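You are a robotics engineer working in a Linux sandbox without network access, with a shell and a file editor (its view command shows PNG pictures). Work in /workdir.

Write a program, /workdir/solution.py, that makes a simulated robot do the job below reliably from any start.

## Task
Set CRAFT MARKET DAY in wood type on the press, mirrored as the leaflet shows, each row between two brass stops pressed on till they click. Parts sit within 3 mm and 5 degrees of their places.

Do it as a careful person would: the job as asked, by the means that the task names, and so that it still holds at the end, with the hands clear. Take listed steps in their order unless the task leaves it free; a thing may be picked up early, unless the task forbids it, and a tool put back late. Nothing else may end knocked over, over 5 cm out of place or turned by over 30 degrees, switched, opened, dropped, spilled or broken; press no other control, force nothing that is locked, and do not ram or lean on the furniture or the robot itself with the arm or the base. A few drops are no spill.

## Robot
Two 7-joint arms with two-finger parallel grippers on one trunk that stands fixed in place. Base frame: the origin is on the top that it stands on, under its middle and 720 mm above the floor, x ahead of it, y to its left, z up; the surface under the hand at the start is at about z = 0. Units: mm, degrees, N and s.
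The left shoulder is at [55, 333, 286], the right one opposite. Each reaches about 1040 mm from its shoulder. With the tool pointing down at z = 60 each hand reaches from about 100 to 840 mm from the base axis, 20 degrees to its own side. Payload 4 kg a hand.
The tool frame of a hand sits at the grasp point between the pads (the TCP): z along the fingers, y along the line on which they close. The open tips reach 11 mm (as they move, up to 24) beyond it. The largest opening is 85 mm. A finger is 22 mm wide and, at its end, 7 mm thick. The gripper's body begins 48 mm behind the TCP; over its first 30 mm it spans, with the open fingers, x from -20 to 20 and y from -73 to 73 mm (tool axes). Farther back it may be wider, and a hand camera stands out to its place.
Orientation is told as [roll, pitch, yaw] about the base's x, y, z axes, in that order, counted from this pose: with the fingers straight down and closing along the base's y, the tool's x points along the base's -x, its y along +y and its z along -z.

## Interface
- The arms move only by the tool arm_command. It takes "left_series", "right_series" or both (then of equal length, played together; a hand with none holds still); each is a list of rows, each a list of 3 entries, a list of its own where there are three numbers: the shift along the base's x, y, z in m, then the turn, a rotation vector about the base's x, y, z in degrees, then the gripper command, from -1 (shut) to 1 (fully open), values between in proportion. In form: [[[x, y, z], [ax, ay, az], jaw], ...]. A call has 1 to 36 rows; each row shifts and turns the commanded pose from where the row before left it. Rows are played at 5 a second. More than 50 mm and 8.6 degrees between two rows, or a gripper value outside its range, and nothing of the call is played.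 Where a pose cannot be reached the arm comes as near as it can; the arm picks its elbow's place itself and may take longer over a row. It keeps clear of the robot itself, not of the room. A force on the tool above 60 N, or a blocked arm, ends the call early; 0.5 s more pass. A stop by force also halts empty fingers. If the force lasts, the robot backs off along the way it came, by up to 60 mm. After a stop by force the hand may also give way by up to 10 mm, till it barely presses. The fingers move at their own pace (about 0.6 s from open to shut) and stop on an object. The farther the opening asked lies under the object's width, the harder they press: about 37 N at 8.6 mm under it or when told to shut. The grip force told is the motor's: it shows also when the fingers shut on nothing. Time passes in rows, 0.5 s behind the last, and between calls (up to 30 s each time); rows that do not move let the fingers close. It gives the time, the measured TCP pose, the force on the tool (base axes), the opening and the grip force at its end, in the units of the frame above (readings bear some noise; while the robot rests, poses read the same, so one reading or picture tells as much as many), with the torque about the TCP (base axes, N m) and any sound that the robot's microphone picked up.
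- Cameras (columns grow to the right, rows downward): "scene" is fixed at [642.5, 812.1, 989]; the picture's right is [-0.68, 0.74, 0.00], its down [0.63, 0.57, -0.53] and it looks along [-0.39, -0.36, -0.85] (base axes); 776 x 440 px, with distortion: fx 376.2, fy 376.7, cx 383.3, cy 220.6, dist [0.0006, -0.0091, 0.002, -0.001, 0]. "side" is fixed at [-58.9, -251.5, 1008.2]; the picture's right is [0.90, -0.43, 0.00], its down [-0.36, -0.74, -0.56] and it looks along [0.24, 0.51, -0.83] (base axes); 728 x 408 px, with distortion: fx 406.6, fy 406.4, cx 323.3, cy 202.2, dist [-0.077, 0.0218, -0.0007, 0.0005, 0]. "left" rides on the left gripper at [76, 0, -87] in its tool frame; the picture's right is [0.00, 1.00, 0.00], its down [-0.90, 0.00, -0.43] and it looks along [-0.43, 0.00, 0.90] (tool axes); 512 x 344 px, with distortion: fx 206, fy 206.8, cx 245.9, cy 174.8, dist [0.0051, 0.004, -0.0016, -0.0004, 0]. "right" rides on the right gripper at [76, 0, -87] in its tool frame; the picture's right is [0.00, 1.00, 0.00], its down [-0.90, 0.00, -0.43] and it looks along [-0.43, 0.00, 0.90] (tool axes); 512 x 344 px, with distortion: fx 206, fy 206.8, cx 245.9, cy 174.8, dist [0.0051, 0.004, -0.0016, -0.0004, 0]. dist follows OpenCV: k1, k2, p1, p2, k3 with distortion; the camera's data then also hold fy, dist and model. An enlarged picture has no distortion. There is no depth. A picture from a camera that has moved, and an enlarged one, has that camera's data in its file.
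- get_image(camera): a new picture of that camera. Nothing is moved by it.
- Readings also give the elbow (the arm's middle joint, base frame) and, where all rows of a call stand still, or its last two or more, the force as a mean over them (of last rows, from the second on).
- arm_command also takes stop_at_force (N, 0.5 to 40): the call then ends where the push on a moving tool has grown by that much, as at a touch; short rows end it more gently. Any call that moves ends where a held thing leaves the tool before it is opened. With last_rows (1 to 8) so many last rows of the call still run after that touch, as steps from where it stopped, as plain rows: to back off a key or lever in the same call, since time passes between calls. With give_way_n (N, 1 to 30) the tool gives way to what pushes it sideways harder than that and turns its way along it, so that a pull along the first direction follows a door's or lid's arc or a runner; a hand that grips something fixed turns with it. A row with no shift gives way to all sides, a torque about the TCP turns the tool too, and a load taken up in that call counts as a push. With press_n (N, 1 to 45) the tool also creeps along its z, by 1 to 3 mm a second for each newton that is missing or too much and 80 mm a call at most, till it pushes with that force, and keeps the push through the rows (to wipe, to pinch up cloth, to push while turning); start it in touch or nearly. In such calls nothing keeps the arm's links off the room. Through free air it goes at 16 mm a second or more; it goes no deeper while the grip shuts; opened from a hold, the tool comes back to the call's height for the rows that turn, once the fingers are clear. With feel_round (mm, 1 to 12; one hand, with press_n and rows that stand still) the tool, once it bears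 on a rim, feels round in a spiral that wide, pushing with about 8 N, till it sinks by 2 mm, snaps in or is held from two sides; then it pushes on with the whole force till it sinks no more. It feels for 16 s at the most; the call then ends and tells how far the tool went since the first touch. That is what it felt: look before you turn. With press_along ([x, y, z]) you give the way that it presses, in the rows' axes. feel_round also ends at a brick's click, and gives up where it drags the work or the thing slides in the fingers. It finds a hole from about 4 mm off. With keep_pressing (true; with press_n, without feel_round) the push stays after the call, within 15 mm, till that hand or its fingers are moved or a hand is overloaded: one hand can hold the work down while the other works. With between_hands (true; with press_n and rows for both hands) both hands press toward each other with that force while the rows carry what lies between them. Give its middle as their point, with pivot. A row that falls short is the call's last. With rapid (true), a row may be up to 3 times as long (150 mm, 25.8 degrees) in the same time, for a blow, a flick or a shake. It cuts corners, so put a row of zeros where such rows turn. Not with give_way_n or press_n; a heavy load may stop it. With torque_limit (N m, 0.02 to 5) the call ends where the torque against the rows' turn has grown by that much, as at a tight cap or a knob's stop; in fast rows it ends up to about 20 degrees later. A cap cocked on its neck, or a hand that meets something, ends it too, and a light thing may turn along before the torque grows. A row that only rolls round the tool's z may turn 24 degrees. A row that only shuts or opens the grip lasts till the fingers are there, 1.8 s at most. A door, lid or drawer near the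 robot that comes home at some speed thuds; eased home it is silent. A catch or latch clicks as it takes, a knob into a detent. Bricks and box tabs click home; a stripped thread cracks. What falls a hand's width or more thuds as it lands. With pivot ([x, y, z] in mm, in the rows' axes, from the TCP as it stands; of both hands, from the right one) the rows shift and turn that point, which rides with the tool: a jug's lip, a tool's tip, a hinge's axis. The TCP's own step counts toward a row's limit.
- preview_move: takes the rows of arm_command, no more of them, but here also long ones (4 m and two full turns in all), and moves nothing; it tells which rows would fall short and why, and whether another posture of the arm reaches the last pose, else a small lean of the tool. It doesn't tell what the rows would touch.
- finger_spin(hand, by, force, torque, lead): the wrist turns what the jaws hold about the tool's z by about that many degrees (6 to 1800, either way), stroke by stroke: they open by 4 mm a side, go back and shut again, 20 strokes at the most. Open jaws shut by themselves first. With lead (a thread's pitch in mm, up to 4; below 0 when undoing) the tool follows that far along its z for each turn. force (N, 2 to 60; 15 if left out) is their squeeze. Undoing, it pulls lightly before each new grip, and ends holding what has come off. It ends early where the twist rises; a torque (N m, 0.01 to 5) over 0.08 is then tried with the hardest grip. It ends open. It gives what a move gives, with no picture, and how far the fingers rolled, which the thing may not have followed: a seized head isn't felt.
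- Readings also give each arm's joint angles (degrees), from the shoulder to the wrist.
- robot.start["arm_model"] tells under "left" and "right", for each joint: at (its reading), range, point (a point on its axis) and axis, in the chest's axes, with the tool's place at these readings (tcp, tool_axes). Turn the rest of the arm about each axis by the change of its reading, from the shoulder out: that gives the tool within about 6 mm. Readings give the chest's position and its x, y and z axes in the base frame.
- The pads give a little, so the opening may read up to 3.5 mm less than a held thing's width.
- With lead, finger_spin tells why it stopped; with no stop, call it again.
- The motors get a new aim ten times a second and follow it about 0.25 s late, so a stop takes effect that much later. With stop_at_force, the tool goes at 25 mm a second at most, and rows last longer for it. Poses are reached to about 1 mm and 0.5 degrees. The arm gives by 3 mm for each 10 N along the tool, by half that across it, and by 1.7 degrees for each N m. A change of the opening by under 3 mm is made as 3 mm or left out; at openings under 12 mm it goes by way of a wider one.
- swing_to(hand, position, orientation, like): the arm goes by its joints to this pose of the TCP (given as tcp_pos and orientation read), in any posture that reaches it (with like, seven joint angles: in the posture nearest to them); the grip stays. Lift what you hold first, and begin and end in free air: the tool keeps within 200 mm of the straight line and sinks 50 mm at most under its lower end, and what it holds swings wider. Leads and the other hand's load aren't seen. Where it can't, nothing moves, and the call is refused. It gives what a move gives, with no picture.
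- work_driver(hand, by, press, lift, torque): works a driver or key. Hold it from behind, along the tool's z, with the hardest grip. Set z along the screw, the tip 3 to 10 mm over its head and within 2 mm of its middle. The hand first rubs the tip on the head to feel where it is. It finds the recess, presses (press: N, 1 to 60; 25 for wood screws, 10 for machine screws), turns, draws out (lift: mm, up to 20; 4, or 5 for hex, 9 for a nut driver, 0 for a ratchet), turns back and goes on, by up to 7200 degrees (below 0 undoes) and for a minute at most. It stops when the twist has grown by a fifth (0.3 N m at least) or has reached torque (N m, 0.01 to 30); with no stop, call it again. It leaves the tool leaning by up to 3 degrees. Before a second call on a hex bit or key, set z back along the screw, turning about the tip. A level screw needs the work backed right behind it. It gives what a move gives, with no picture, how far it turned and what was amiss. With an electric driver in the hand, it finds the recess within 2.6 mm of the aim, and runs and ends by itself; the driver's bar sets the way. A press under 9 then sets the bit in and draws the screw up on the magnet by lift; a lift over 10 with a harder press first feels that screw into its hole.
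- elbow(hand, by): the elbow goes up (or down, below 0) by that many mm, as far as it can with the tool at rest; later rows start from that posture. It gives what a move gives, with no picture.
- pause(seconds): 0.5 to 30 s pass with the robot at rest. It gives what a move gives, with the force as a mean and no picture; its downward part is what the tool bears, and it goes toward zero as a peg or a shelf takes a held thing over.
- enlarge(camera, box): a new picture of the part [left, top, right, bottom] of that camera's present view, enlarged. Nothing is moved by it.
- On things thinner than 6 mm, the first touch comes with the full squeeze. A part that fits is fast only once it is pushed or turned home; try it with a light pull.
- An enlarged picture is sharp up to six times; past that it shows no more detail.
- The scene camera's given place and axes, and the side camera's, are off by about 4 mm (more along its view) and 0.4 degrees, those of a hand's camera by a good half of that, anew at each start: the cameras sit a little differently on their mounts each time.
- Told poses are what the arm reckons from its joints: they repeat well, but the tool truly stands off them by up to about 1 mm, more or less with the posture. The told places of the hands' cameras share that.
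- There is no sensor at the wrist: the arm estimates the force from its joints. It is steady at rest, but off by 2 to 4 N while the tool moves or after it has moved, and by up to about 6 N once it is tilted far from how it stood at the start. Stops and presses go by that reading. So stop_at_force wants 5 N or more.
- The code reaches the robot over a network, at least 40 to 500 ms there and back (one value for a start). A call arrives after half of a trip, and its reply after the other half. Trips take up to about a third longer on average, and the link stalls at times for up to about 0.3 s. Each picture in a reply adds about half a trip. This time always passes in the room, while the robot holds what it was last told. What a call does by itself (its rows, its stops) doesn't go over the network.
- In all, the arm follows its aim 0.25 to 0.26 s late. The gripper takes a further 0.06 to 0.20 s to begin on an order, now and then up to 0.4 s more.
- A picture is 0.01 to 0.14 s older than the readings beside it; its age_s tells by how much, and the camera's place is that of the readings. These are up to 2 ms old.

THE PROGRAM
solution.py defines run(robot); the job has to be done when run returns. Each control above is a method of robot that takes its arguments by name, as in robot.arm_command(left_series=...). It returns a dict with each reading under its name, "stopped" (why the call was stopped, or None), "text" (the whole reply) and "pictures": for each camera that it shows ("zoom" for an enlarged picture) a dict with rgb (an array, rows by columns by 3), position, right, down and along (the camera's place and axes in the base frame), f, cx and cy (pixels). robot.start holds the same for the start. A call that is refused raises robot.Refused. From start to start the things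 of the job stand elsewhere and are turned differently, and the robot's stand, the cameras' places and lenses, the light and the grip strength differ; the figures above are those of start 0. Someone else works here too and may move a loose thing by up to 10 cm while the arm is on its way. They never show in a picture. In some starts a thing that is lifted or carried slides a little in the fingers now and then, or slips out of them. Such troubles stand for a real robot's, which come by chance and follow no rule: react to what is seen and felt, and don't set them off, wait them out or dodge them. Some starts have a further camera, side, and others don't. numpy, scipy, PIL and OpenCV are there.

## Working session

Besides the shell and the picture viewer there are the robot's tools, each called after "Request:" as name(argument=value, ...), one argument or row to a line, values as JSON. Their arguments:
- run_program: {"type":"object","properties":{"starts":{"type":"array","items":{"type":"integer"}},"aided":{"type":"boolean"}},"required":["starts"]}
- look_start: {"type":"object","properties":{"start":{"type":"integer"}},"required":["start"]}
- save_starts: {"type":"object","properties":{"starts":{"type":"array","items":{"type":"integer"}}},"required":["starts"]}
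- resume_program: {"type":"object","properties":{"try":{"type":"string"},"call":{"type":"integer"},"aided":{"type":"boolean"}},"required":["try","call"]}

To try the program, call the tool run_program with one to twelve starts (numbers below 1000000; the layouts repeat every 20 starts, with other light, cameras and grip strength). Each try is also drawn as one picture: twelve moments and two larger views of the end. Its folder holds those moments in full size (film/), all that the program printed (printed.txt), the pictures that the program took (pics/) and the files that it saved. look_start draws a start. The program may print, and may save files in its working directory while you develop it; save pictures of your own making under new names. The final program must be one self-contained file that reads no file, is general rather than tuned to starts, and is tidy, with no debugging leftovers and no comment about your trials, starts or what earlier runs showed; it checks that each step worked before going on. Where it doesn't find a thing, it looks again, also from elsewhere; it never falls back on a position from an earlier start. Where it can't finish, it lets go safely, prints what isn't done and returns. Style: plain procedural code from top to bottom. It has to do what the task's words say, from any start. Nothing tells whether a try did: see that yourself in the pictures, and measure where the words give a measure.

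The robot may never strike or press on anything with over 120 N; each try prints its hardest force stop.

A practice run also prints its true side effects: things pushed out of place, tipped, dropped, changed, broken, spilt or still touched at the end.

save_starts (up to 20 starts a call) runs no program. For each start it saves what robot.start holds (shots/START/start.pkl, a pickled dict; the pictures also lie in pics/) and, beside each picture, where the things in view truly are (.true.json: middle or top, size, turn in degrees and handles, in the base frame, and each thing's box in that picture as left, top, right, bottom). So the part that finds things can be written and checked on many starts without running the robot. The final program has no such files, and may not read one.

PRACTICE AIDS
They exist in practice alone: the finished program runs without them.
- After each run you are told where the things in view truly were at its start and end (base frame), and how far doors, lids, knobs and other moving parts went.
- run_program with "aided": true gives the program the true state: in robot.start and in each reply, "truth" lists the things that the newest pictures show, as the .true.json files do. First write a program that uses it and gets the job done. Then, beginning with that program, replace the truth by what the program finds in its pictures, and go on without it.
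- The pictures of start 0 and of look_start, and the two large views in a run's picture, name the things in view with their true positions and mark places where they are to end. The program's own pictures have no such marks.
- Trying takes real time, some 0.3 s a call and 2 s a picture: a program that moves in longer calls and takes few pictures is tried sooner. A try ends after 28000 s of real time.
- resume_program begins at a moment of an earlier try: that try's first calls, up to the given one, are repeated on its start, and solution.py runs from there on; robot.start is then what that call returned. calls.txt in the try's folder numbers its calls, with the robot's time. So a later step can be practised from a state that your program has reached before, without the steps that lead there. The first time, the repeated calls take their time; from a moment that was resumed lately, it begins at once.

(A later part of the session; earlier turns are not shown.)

Request:
resume_program(
  try="041_start121",
  call=174,
  aided=true,
)

```text
start 121: the program ran to its end; ended at 515 s after 195 calls; force stops 0; side effects: none; picture: runs/045_start121/film.png
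truly, at the start (base frame, mm): wooden letter c middle [31.0, 657.0, 12.0], turned -109.0 degrees; wooden letter r middle [241.0, -167.0, 12.0], turned -57.0 degrees; wooden letter a middle [309.0, 669.0, 12.0], turned -62.0 degrees; wooden letter f middle [115.0, -161.0, 12.0], turned -93.0 degrees; wooden letter t middle [31.0, 565.0, 12.0], turned -101.0 degrees; wooden letter m middle [72.0, -93.0, 12.0], turned -65.0 degrees; wooden letter a middle [326.0, 753.0, 12.0], turned -90.0 degrees; wooden letter r middle [297.0, -90.0, 12.0], turned 156.0 degrees; wooden letter k middle [230.0, 693.0, 12.0], turned -70.0 degrees; wooden letter e middle [446.0, 66.0, 12.0], turned -129.0 degrees; wooden letter t middle [312.0, 589.0, 12.0], turned -127.0 degrees; wooden letter d middle [214.0, -9.0, 12.0], turned -83.0 degrees; wooden letter a middle [107.0, 38.0, 12.0], turned -97.0 degrees; wooden letter y middle [131.0, 607.0, 12.0], turned -85.0 degrees; brass stop middle [179.0, 82.0, 7.0], turned -104.0 degrees; brass stop middle [226.0, 93.0, 7.0], turned -93.0 degrees
truly, at the end (base frame, mm): wooden letter c middle [31.0, 657.0, 12.0], turned -109.0 degrees; wooden letter r middle [241.0, -167.0, 12.0], turned -57.0 degrees; wooden letter a middle [309.0, 669.0, 12.0], turned -62.0 degrees; wooden letter f middle [115.0, -161.0, 12.0], turned -93.0 degrees; wooden letter t middle [31.0, 565.0, 12.0], turned -101.0 degrees; wooden letter m middle [72.0, -93.0, 12.0], turned -65.0 degrees; wooden letter a middle [326.0, 753.0, 12.0], turned -90.0 degrees; wooden letter r middle [297.0, -90.0, 12.0], turned 156.0 degrees; wooden letter k middle [230.0, 693.0, 12.0], turned -70.0 degrees; wooden letter e middle [446.0, 66.0, 12.0], turned -129.0 degrees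; wooden letter t middle [312.0, 589.0, 12.0], turned -127.0 degrees; wooden letter d middle [214.0, -9.0, 12.0], turned -83.0 degrees; wooden letter a middle [107.0, 38.0, 12.0], turned -97.0 degrees; wooden letter y middle [131.0, 607.0, 12.0], turned -85.0 degrees; brass stop middle [240.0, 183.0, 32.0], turned -135.0 degrees; brass stop middle [312.0, 210.0, 32.0], turned -122.0 degrees
Gave up the left stop of DAY can't be found or reached
[235. 479.  10.   2.  90.  -2.] 90
```

```bash
cd /workdir && ls && cat build.sh && wc -l src/*.py && awk 'length>120' src/s*.py && tail -40 runs/045_start121/log.txt
```

```text
__pycache__
build.sh
dev
pics
runs
shots
solution.py
src
src_017
src_018
src_019
src_023
src_024
src_034
src_035
src_039
src_041
start0
#!/bin/bash
cd /workdir; cat src/s*.py "$@" > solution.py; python3 -m py_compile solution.py && wc -l solution.py
   210 src/s1_base.py
   241 src/s2_fit.py
   218 src/s3_find.py
   131 src/s3b_any.py
   301 src/s4_plan.py
   112 src/s5_move.py
   147 src/s6_prep.py
   201 src/s7_track.py
   236 src/s8_grip.py
   329 src/s9_hand.py
   147 src/sa_main.py
  2273 total
[ 471.0  195 p23]   again stop [-0.04  0.41  1.02 -5.04  0.03  0.  ]
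[ 471.0  196 p23] !stray stop [229. 480.  10.  -1.  90.   1.] lean 90 low -0.0
[ 471.0  196 p23] !plan None stop
[ 471.0  196 p23] ! clearing None
[ 471.0  196 p23] ! drag_out stop False
[ 471.0  197 p23] !plan None stop
[ 471.0  197 p23] ! doubt stop
[ 478.1  202 p23]    travel right [ 845.  192.  310. -120.    0.    0.] True [ -9.  18.  30.  87. -10.  78.  10.] 
[ 483.5  208 p23]     elbow {'hand': 'left', 'by': 59.179227730698585} [236.1, 6.0, 487.9] [279.1, 52.9, 514.1] None
[ 485.4  208 p23]    travel left [277. 410.  67. -60.  40.   0.] True [  52.   57.   16.   77.   39.   43. -103.] 
[ 485.4  208 p24]  scan [236. 480.  10.] True [] 15 [[-144.0, -330.0], [516.0, 202.0]]
[ 491.1  213 p24]    travel left [-359.   97.  310.  -40.    0.    0.] True [-36.  17.  19.  86.  -6.  78.   6.] 
[ 497.3  218 p24]    travel right [ 190.  401.   52. -120.   50.    0.] True [ 69.  76.  40.  48.  13.  59. -95.] 
[ 497.3  219 p25]   again stop [-0.04  0.45  0.39 -6.16  0.03  0.  ]
[ 497.3  219 p25] !stray stop [228. 480.  10.  -1.  90.   1.] lean 90 low 0.1
[ 497.3  219 p25] !plan None stop
[ 497.3  219 p25] ! clearing None
[ 497.3  219 p25] ! drag_out stop False
[ 497.3  220 p25] !plan None stop
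[ 497.3  220 p25] ! doubt stop
[ 504.4  226 p25]    travel right [ 845.  192.  310. -120.    0.    0.] True [ -8.  18.  31.  87. -10.  78.  10.] 
[ 509.7  230 p25]    travel left [235. 410.  81. -90.  30.   0.] True [ 37.  45.  10.  93.  26.  18. -55.] 
[ 509.7  231 p26]  scan [235. 480.  10.] True [] 15 [[-144.0, -330.0], [516.0, 202.0]]
[ 509.7  231 p26] ! Traceback (most recent call last):
  File "solution.py", line 2382, in g
    try: return f(*a,**k)
                ~^^^^^^^^
  File "solution.py", line 2255, in set_type
    work_on(job, step)
    ~~~~~~~^^^^^^^^^^^
  File "solution.py", line 2285, in g
    r=f(*a,**k);after(r,*a,**k);return r
  File "solution.py", line 2216, in work_on
    plan = next_plan(job, step)
  File "solution.py", line 2212, in next_plan
    raise Trouble(f"{step.name} can't be found or reached")
<run_path>.Trouble: the left stop of DAY can't be found or reached

[ 515.2  235 p26]    travel left [-359.   97.  310.  -40.    0.    0.] True [-38.  17.  16.  86.  -5.  78.   5.] 
[ 515.2  235 p26] END
```

```bash
cd /workdir && cat src/s1_base.py src/s2_fit.py
```

```text
"""Sets CRAFT MARKET DAY in wood type on the press, each row between two brass stops.

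Lengths are in mm and angles in degrees; a pose is a 4 x 4 matrix. In the press's frame x runs to
the right and y toward the roller, from the table under the middle of the middle bar. A part's frame
lies in the middle of its underside, and a letter's y points to the top of its glyph.
"""
import collections
import functools
import itertools
import math
from types import SimpleNamespace as Record

import cv2
import numpy as np
from scipy.optimize import least_squares
from scipy.sparse.csgraph import dijkstra
from scipy.spatial import cKDTree
from scipy.spatial.transform import Rotation

# ---------------------------------------------------------------- the things of the job

ROWS = (("CRAFT", 72.0), ("MARKET", 0.0), ("DAY", -72.0))
STOP = "stop"
WIDTH = dict(F=25, E=27, T=29, C=31, R=33, D=35, K=37, A=39, Y=41, M=46, stop=20)
LENGTH, SHOULDER, TYPE_HEIGHT, STOP_HEIGHT = 50.8, 20.3, 23.3, 14.0
BED, BAR_TOP, STOP_SEAT, PIN_TOP, PLAY = 20.0, 24.0, 24.6, 33.0, 0.4
LEAFLET_LEAN, WALL = 25.5, 488.0
# Outlines of the mirrored glyphs as seen from above; a second outline is a hole.
GLYPHS = {
    "C": [[(-7.3, 23), (-13.5, 16.9), (-13.5, 8.4), (-5.4, 8.4), (-5.4, 15.2), (5.4, 15.2), (5.4, -15.2),
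           (-5.4, -15.2), (-5.4, -8.4), (-13.5, -8.4), (-13.5, -16.9), (-7.3, -23), (7.3, -23),
           (13.5, -16.9), (13.5, 16.9), (7.3, 23)]],
    "R": [[(-8.3, 23), (-14.5, 16.9), (-14.5, 1.6), (-8.4, -4.5), (-5, -4.5), (-14.4, -23), (-5.6, -23),
           (4.3, -4.5), (6.4, -4.5), (6.4, -23), (14.5, -23), (14.5, 23)],
          [(6.4, 15.2), (6.4, 3.2), (-6.3, 3.2), (-6.3, 15.2)]],
    "A": [[(-5.3, 23), (-17.5, -23), (-9, -23), (-6.2, -14), (6.2, -14), (9, -23), (17.5, -23), (5.3, 23)],
          [(0, 9.4), (4.3, -6.6), (-4.3, -6.6)]],
    "F": [[(-10.4, 23), (-10.4, 15.2), (2.4, 15.2), (2.4, 3.9), (-7.4, 3.9), (-7.4, -3.9), (2.4, -3.9),
           (2.4, -23), (10.5, -23), (10.5, 23)]],
    "T": [[(12.5, 23), (-12.5, 23), (-12.5, 15.5), (-4.2, 15.5), (-4.2, -23), (4.2, -23), (4.2, 15.5),
           (12.5, 15.5)]],
    "M": [[(-21, 23), (-21, -23), (-12.9, -23), (-12.9, 9.7), (-3.8, -13.7), (3.8, -13.7), (12.9, 9.7),
           (12.9, -23), (21, -23), (21, 23), (10, 23), (0, -3), (-10, 23)]],
    "K": [[(-16.2, 23), (-2.9, 2), (-16.4, -23), (-6.6, -23), (3, -6.5), (8.4, -6.5), (8.4, -23), (16.5, -23),
           (16.5, 23), (8.4, 23), (8.4, 3.6), (6.8, 3.6), (-6.3, 23)]],
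    "E": [[(-11.5, 23), (-11.5, 15.2), (3.4, 15.2), (3.4, 3.9), (-8.2, 3.9), (-8.2, -3.9), (3.4, -3.9),
           (3.4, -15.2), (-11.5, -15.2), (-11.5, -23), (11.5, -23), (11.5, 23)]],
    "D": [[(-9.4, 23), (-15.5, 16.9), (-15.5, -16.9), (-9.4, -23), (15.5, -23), (15.5, 23)],
          [(-7.4, 15.2), (7.4, 15.2), (7.4, -15.2), (-7.4, -15.2)]],
    "Y": [[(18.5, 23), (9.9, 23), (0, 5.8), (-9.9, 23), (-18.5, 23), (-4.6, -3), (-4.6, -23), (4.6, -23),
           (4.6, -3)]],
}
# A row fills the room between its two stops, which gives the places of the pins.
PINS = [(side * (sum(WIDTH[c] + PLAY for c in word) + PLAY + WIDTH[STOP]) / 2, y)
        for side in (1, -1) for word, y in ROWS]


class Trouble(Exception):
    """A step did not work out."""


# ---------------------------------------------------------------- poses

DOWN = np.diag([-1.0, 1.0, -1.0, 1.0])
inv = np.linalg.inv
norm = np.linalg.norm


def shift(x=0.0, y=0.0, z=0.0):
    pose = np.eye(4)
    pose[:3, 3] = x, y, z
    return pose


def turn(x=0.0, y=0.0, z=0.0):
    pose = np.eye(4)
    pose[:3, :3] = cv2.Rodrigues(np.radians([x, y, z]))[0]
    return pose


def nudge(six):
    return shift(*six[:3]) @ turn(*six[3:])


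def six_of(pose):
    return np.r_[pose[:3, 3], Rotation.from_matrix(pose[:3, :3]).as_rotvec(degrees=True)]


def apply(pose, points):
    return np.asarray(points, float) @ pose[:3, :3].T + pose[:3, 3]


def apart(a, b):
    """The level distance between two poses."""
    return norm((a - b)[:2, 3])


def yaw_of(pose):
    return math.degrees(math.atan2(pose[1, 0], pose[0, 0]))


def lean_of(pose):
    return math.degrees(math.acos(np.clip(pose[2, 2], -1, 1)))


def wrap(angle):
    return (angle + 180) % 360 - 180


def grid(*axes):
    """All combinations of these values as rows; for two values on each of three axes, the corners of a box."""
    return np.array(list(itertools.product(*axes)), float)


def ring(radius, z, count=32):
    a = np.linspace(0, 2 * np.pi, count, endpoint=False)
    return np.c_[radius * np.cos(a), radius * np.sin(a), np.full(count, z)]


def body_of(kind):
    """The corners of a part's body."""
    if kind == STOP:
        return np.vstack([ring(10, 0.4), ring(10, STOP_HEIGHT - 0.8), ring(9.2, STOP_HEIGHT)])
    return grid((-WIDTH[kind] / 2, WIDTH[kind] / 2), (-LENGTH / 2, LENGTH / 2), (0, SHOULDER))


def hull_of(kind):
    """The corners of a part with its glyph."""
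    face = [] if kind == STOP else [(x, y, TYPE_HEIGHT) for x, y in GLYPHS[kind][0]]
    return np.array([*body_of(kind), *face])


def blocks_of(parts):
    return [apply(part.pose, hull_of(part.kind)) for part in parts]


def middle_of(kind):
    return shift(z=(STOP_HEIGHT if kind == STOP else TYPE_HEIGHT - 1) / 2)


def lowest(kind, pose):
    return apply(pose, hull_of(kind))[:, 2].min()


# The turns that bring a part from face up onto each of its sides.
SIDES = ((0, 0, 0), (0, 90, 0), (0, -90, 0), (90, 0, 0), (-90, 0, 0), (0, 180, 0))


def resting(kind, turned):
    """The pose of a part that is turned in this way and rests on the origin."""
    pose = turned @ inv(middle_of(kind))
    return shift(z=-round(lowest(kind, pose))) @ pose


# ---------------------------------------------------------------- the shape of the robot

HANDS = ("left", "right")
CAMERA = shift(76, 0, -87) @ turn(y=-25.4) @ turn(z=90)
UPPER_ARM, FOREARM, HAND_LENGTH = 421.0, 314.0, 310.0
SHORTEST, LONGEST = 243.0, 733.0


def tip_of(opening):
    """How far the fingertips reach beyond the TCP."""
    return 0.96 * math.sqrt(57.15 ** 2 - (opening / 2 - 5) ** 2) - 30.4


def gripper_prisms(opening):
    """The gripper as prisms along the tool's x: half length, outline in y and z, spacing of test points."""
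    y, tip = opening / 2, tip_of(opening)
    knuckle = (61 + 0.12 * opening, -62 - 0.25 * opening)
    finger = [(11, [(y, tip), (y + 7.5, tip), (y + 7.5, tip - 38), (y, tip - 38)], 5),
              (9, [(y + 7, tip - 5), (y + 14, tip - 12), (y + 14, tip - 40), (y + 7, tip - 40)], 8),
              (14, [(y + 3, tip - 35), (y + 17, tip - 35), (y + 32, tip - 46), (y + 32, tip - 58), (y, tip - 52)], 9),
              (20, [(y - 2, tip - 46), (y + 12, tip - 50), (22, -80), (6, -76)], 15),
              (14, [(y + 20, tip - 56), (y + 32, tip - 56), knuckle, (34, -92), (26, -80)], 15)]
    other = [(half, [(-a, b) for a, b in outline], step) for half, outline, step in finger]
    return finger + other + [(21, [(-32, -66), (32, -66), (38, -95), (-38, -95)], 15)]


def gripper_blocks(opening):
    return [np.array([(x, y, z) for x in (-half, half) for y, z in outline])
            for half, outline, _ in gripper_prisms(opening)]


def balls(points, radius=0.0):
    return np.c_[points, np.full(len(points), radius)]


@functools.lru_cache(maxsize=None)
def hand_shape(opening):
    """The hand as groups of balls (x, y, z, radius) in the tool's frame."""
    groups = []
    for half, outline, step in gripper_prisms(opening):
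        rim = np.vstack([np.linspace(a, b, math.ceil(math.dist(a, b) / step), endpoint=False)
                         for a, b in zip(outline, outline[1:] + outline[:1])])
        points = [(x, y, z) for x in np.linspace(-half, half, math.ceil(2 * half / step) + 1) for y, z in rim]
        groups.append(balls(points, 0.0 if step < 9 else 2.0))
    camera = balls(grid((70, 88), (-12, 0, 12), (-105, -88)), 16)
    plug = balls(grid((-46,), (-12, 0, 12), (-130, -115, -100)), 12)
    fin = balls(grid((40, 58), (-28, 0, 28), (-162,)), 28)
    body = balls(grid((0,), (0,), np.arange(-115, -300, -22)), 48)
    return (np.vstack(groups[0:2] + groups[5:7]), np.vstack(groups[2:5] + groups[7:]),
            np.vstack([camera, plug, fin, body, balls([(0, 0, -HAND_LENGTH)], 72)]))


def padded_hand(padding):
    return [group + (0, 0, 0, padding) for group in hand_shape(85)]


# ---------------------------------------------------------------- fitting outlines to pictures

# Colour weights that are higher on the inner side of an edge than on its outer side.
BRIGHT, WARM, BRASS, YELLOW, RED, NOT_YELLOW, EITHER = range(7)
CONTRASTS = np.array([(0.33, 0.33, 0.33), (1, 0, -1), (0.7, 0.1, -0.8), (0.5, 0.5, -1), (1, -1, 0),
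                      (-0.15, -1, 0.8), (0.33, 0.33, 0.33)], np.float32)


def picture_from(shot, mount=np.eye(4), balance=1.0):
    told = np.eye(4)
    told[:3] = np.stack([shot["right"], shot["down"], shot["along"], shot["position"]], axis=1)
    told[:3, :3] = Rotation.from_matrix(told[:3, :3]).as_matrix()
    rgb = np.asarray(shot["rgb"], np.float32)
    # Glare is not equally bright in all pictures.
    white = max(np.percentile(cv2.blur(rgb, (3, 3))[..., :2].min(2), 99.95), 200)
    return Record(rgb=rgb * np.float32(balance * 255 / white), told=told, pose=told @ mount, dist=shot.get("dist"),
                  focal=np.array([shot["f"], shot.get("fy", shot["f"])]),
                  centre=np.array([shot["cx"], shot["cy"]]), free=np.ones(rgb.shape[:2], np.uint8))


def project(pic, points):
    """Pixels of points in the base frame; those far outside the view land far outside the picture."""
    local = apply(inv(pic.pose), points)
    xy = np.clip(local[..., :2] / np.maximum(local[..., 2:], 1.0), -20, 20)
    if pic.dist is not None:
        k1, k2, p1, p2, k3 = pic.dist
        x, y = xy[..., 0], xy[..., 1]
        r = np.minimum(x * x + y * y, 2.5)
        xy = xy * (1 + k1 * r + k2 * r * r + k3 * r ** 3)[..., None] + np.stack(
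            [2 * p1 * x * y + p2 * (r + 2 * x * x), p1 * (r + 2 * y * y) + 2 * p2 * x * y], axis=-1)
    return xy * pic.focal + pic.centre


def sample(image, pixels, border=cv2.BORDER_REPLICATE):
    return cv2.remap(image, pixels.astype(np.float32), None, cv2.INTER_LINEAR, borderMode=border)


def visible(pic, pixels):
    """Which of these pixels lie within the picture with nothing known in their way."""
    return sample(pic.free, pixels, cv2.BORDER_CONSTANT) > 0


def cover(pic, blocks, grow=2):
    """A copy of the picture in which what lies behind these convex blocks counts as unseen."""
    hidden = np.zeros_like(pic.free)
    for block in blocks:
        if apply(inv(pic.pose), block)[:, 2].max() > 1:
            cv2.fillConvexPoly(hidden, cv2.convexHull(np.int32(np.round(project(pic, block)))), 1)
    hidden = cv2.dilate(hidden, np.ones((2 * grow + 1, 2 * grow + 1), np.uint8))
    return Record(**{**vars(pic), "free": pic.free & (1 - hidden)})


def edges_round(points, contrast):
    """Edges are rows of start, end and contrast; the inner side lies to the left."""
    points = np.asarray(points, float)
    return np.c_[points, np.roll(points, -1, axis=0), np.full(len(points), contrast)]


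def silhouette(pic, pose, body, contrast):
    hull = cv2.convexHull(np.float32(project(pic, apply(pose, body))), clockwise=True, returnPoints=False)
    return edges_round(body[hull[:, 0]], contrast)


def glyph_edges(kind, eye):
    edges = []
    for outline in GLYPHS[kind]:
        face = edges_round(np.c_[outline, np.full(len(outline), TYPE_HEIGHT)], NOT_YELLOW)
        wall_seen = np.cross(face[:, 3:6] - face[:, :3], eye - face[:, :3])[:, 2] < 0
        face[wall_seen, 2] = face[wall_seen, 5] = SHOULDER
        edges.append(face)
    return edges


def part_edges(kind, stop_contrast=BRASS):
    """The outline of a part, and what is seen on its top."""
    def edges_of(pic, pose):
        eye = apply(inv(pose), pic.pose[:3, 3])
        if kind == STOP:
            end = ring(9.2, STOP_HEIGHT) if eye[2] > STOP_HEIGHT / 2 else ring(9.6, 0)
            return np.vstack([silhouette(pic, pose, body_of(kind), stop_contrast), edges_round(end, EITHER)])
        if eye[2] < TYPE_HEIGHT:
            return silhouette(pic, pose, hull_of(kind), WARM)
        return np.vstack([silhouette(pic, pose, body_of(kind), WARM)] + glyph_edges(kind, eye))
    return edges_of


def stop_outline(pic, pose):
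    """The rounded rim mirrors the bench, which makes a stop look a little smaller than it is."""
    return silhouette(pic, pose, np.vstack([ring(9.9, 0.4), ring(9.6, STOP_HEIGHT - 0.5)]), BRASS)


def stray_edges(kind):
    """The edges of a part that may lie on any side: for a letter, those of all its faces that are in sight."""
    x, y = WIDTH[kind] / 2, LENGTH / 2
    flank = [(-y, 0), (-4.5, 0), (-4.5, 5), (4.5, 5), (4.5, 0), (y, 0), (y, SHOULDER), (-y, SHOULDER)]

    def edges_of(pic, pose):
        eye, faces, glyph = apply(inv(pose), pic.pose[:3, 3]), [], []
        for side in (-1, 1):
            if side * eye[0] > x:
                faces.append([(side * x, *corner) for corner in flank])
            if side * eye[1] > y:
                faces.append([(-x, side * y, 0), (x, side * y, 0), (x, side * y, SHOULDER), (-x, side * y, SHOULDER)])
            if eye[2] < 0:
                faces.append([(-x, side * 4.5, 0), (x, side * 4.5, 0), (x, side * y, 0), (-x, side * y, 0)])
        # Seen at a flat angle, the glyph hides the far edges of the top.
        if eye[2] - TYPE_HEIGHT > 0.6 * norm(eye) or not faces:
            faces.append([(-x, -y, SHOULDER), (x, -y, SHOULDER), (x, y, SHOULDER), (-x, y, SHOULDER)])
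            glyph = glyph_edges(kind, eye)
        edges = np.vstack([edges_round(face, EITHER) for face in faces])
        _, once = np.unique(edges[:, :3] + edges[:, 3:6], axis=0, return_index=True)
        return np.vstack([edges[once]] + glyph)
    return stop_outline if kind == STOP else edges_of


def edges_at(place, edges_of):
    """The edges of something that lies at this place in the frame that is fitted."""
    def moved(pic, pose):
        own = edges_of(pic, pose @ place)
        return np.c_[apply(place, own[:, :3]), apply(place, own[:, 3:6]), own[:, 6]]
    return moved


def press_edges(parts=()):
    """The edges of the bars, the pins and the red mark, or of the parts (kind, pose on the press) that hide them."""
    def edges_of(pic, pose):
        pin = np.vstack([ring(3, BAR_TOP, 12), ring(3, PIN_TOP - 1, 12), ring(2, PIN_TOP, 12)])
        edges = [edges_round([(-40, -111, BED), (40, -111, BED), (40, -104, BED), (-40, -104, BED)], RED)]
        edges += [silhouette(pic, pose, pin + (x, y, 0), YELLOW) for x, y in PINS
                  if all(apart(place, shift(x, y)) > 8 for _, place in parts)]
        for _, y in ROWS:
            taken = sorted(place[0, 3] + side * (WIDTH[kind] / 2 + 6) for kind, place in parts for side in (-1, 1)
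                           if abs(place[1, 3] - y) < 20)
            for x0, x1 in [(-148, taken[0]), (taken[-1], 148)] if taken else [(-148, 148)]:
                bar = np.c_[(x0, x1, x1, x0), y + 3.4 * np.array((-1, -1, 1, 1)), np.full(4, BAR_TOP - 0.3)]
                edges.append(edges_round(bar, BRIGHT)[::2])
        for kind, place in parts:
            own = edges_at(place, part_edges(kind))(pic, pose)
            edges.append(own[own[:, 6] != WARM])
        return np.vstack(edges)
    return edges_of


def fall_along(lines):
    """How much the values fall at each place along lines of samples."""
    return (lines[:, :-6] + lines[:, 1:-5] + lines[:, 2:-4] - lines[:, 4:-2] - lines[:, 5:-1] - lines[:, 6:]) / 3


def edge_profiles(pic, pose, edges, reach):
    """For points along the edges: the contrast across the edge, and how the six motions move them."""
    ends = project(pic, apply(pose, edges[:, :6].reshape(-1, 2, 3)))
    counts = np.clip(norm(ends[:, 1] - ends[:, 0], axis=1) / 5, 1, 60).astype(int)
    along = np.concatenate([(np.arange(n) + 0.5) / n for n in counts])[:, None]
    edges = np.repeat(edges, counts, axis=0)
    points = edges[:, :3] + along * (edges[:, 3:6] - edges[:, :3])
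    pixels = project(pic, apply(pose, points))
    tangent = project(pic, apply(pose, points + 0.01 * (edges[:, 3:6] - edges[:, :3]))) - pixels
    seen = visible(pic, pixels[None])[0]
    if seen.sum() < 8:
        return None
    points, pixels, tangent, contrast = points[seen], pixels[seen], tangent[seen], edges[seen, 6].astype(int)
    tangent /= norm(tangent, axis=1, keepdims=True) + 1e-9
    outward = np.c_[-tangent[:, 1], tangent[:, 0]]
    steps = np.arange(-2 * reach - 3, 2 * reach + 4)[None, :, None] / 2
    line = pixels[:, None] + steps * outward[:, None]
    colour = sum(sample(pic.rgb, line + s * tangent[:, None]) for s in (-1.2, 0, 1.2)) / 3
    # Brass mirrors light and dark things, so only its hue counts, unless it mirrors a lamp and looks white.
    brass = contrast == BRASS
    glare = np.clip(colour[brass, :, :2].min(2) - 195, 0, 50)
    colour[brass] *= 130 / (colour[brass].mean(2, keepdims=True) + 15)
    light = cv2.blur(colour.mean(2), (15, 1))[:, 3:-3]
    change = fall_along(colour)
    drop = np.einsum("nsc,nc->ns", change, CONTRASTS[contrast])
    drop[brass] = np.maximum(drop[brass], fall_along(np.maximum(colour[brass] @ CONTRASTS[BRASS], glare)))
    drop[contrast == EITHER] = np.sqrt(np.mean(change[contrast == EITHER] ** 2, axis=2))
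    drop *= np.clip(130 / (light + 15), 0.9, 2.6)
    motions = [((project(pic, apply(pose @ nudge(0.01 * unit), points)) - pixels) * outward).sum(1) / 0.01
               for unit in np.eye(6)]
    return drop, np.stack(motions, axis=1)


def all_profiles(pics, pose, edges_of, reach):
    found = [edge_profiles(pic, pose, edges_of(pic, pose), reach) for pic in pics]
    return [np.concatenate(arrays) for arrays in zip(*filter(None, found))]


def fit(pics, pose, edges_of, spread, search=()):
    """Moves a pose till its edges lie on those of the pictures.

    spread tells how far each of the six motions may be off; search lists (motion, range, step) to try
    first. Gives the pose and the share of the visible edges that the pictures bear out.
    """
    first = pose
    if search:
        tries = np.zeros((1, 6))
        for motion, span, step in search:
            tries = (tries[:, None] + np.arange(-span, span + 1e-6, step)[:, None] * np.eye(6)[motion]).reshape(-1, 6)
        found = all_profiles(pics, pose, edges_of, 40)
        if not found:
            return pose, 0.0
        drop, motions = found
        coarse = max(step * np.percentile(abs(motions[:, motion]), 80) for motion, _, step in search)
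        gain = cv2.dilate(np.float32(np.tanh(np.maximum(drop, 0) / 25)), np.ones((1, 2 * int(coarse) + 1)))
        index = np.clip(np.round(2 * tries @ motions.T).astype(int) + 80, 0, 160)
        pose = pose @ nudge(tries[gain[np.arange(len(gain)), index].sum(1).argmax()])
    share = 0.0
    for reach in (6, 6, 4, 4, 3, 2, 2):
        found = all_profiles(pics, pose, edges_of, reach)
        if not found:
            return pose, 0.0
        drop, motions = found
        rows, offsets = np.arange(len(drop)), np.arange(-2 * reach, 2 * reach + 1) / 2
        best = np.clip((drop * np.exp(-0.5 * (offsets / reach) ** 2)).argmax(1), 1, len(offsets) - 2)
        before, peak, after = (drop[rows, best + k] for k in (-1, 0, 1))
        miss = offsets[best] + np.clip(0.25 * (after - before) / np.maximum(2 * peak - before - after, 1e-3), -1, 1)
        trust = np.clip((peak - 4) / 20, 0, 1)
        prior, so_far, step = np.diag(1 / np.square(spread)), six_of(inv(first) @ pose), np.zeros(6)
        for scale in (reach, reach / 2, reach / 3, reach / 3):
            weight = trust / (1 + ((miss - motions @ step) / scale) ** 2) ** 2
            step = np.linalg.solve(motions.T @ (weight[:, None] * motions) + prior,
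                                   motions.T @ (weight * miss) - prior @ so_far)
        pose = pose @ nudge(step)
        near = max(1.3, 0.6 * np.median(norm(motions[:, :3], axis=1)))
        share = float(np.mean((peak > 8) & (abs(miss - motions @ step) < near)))
    return pose, share


def fit_level(pics, kind, pose, reach, swivel):
    """Fits a part that may have moved over the surface on which it lies."""
    level = shift(*(pose @ middle_of(kind))[:3, 3])
    moved, share = fit(pics, level, edges_at(inv(level) @ pose, stray_edges(kind)), (4, 4, 0.7, 0.3, 0.3, swivel),
                       [(0, reach, 1), (1, reach, 1)])
    return moved @ inv(level) @ pose, share


def sharpness(pics, kind, pose):
    """How strongly the pictures show the edges of a part just where they should be, from 0 to 1."""
    found = all_profiles(pics, pose, stray_edges(kind), 1)
    return np.tanh(np.maximum(found[0][:, 2], 0) / 40).mean() if found else 0.0
```

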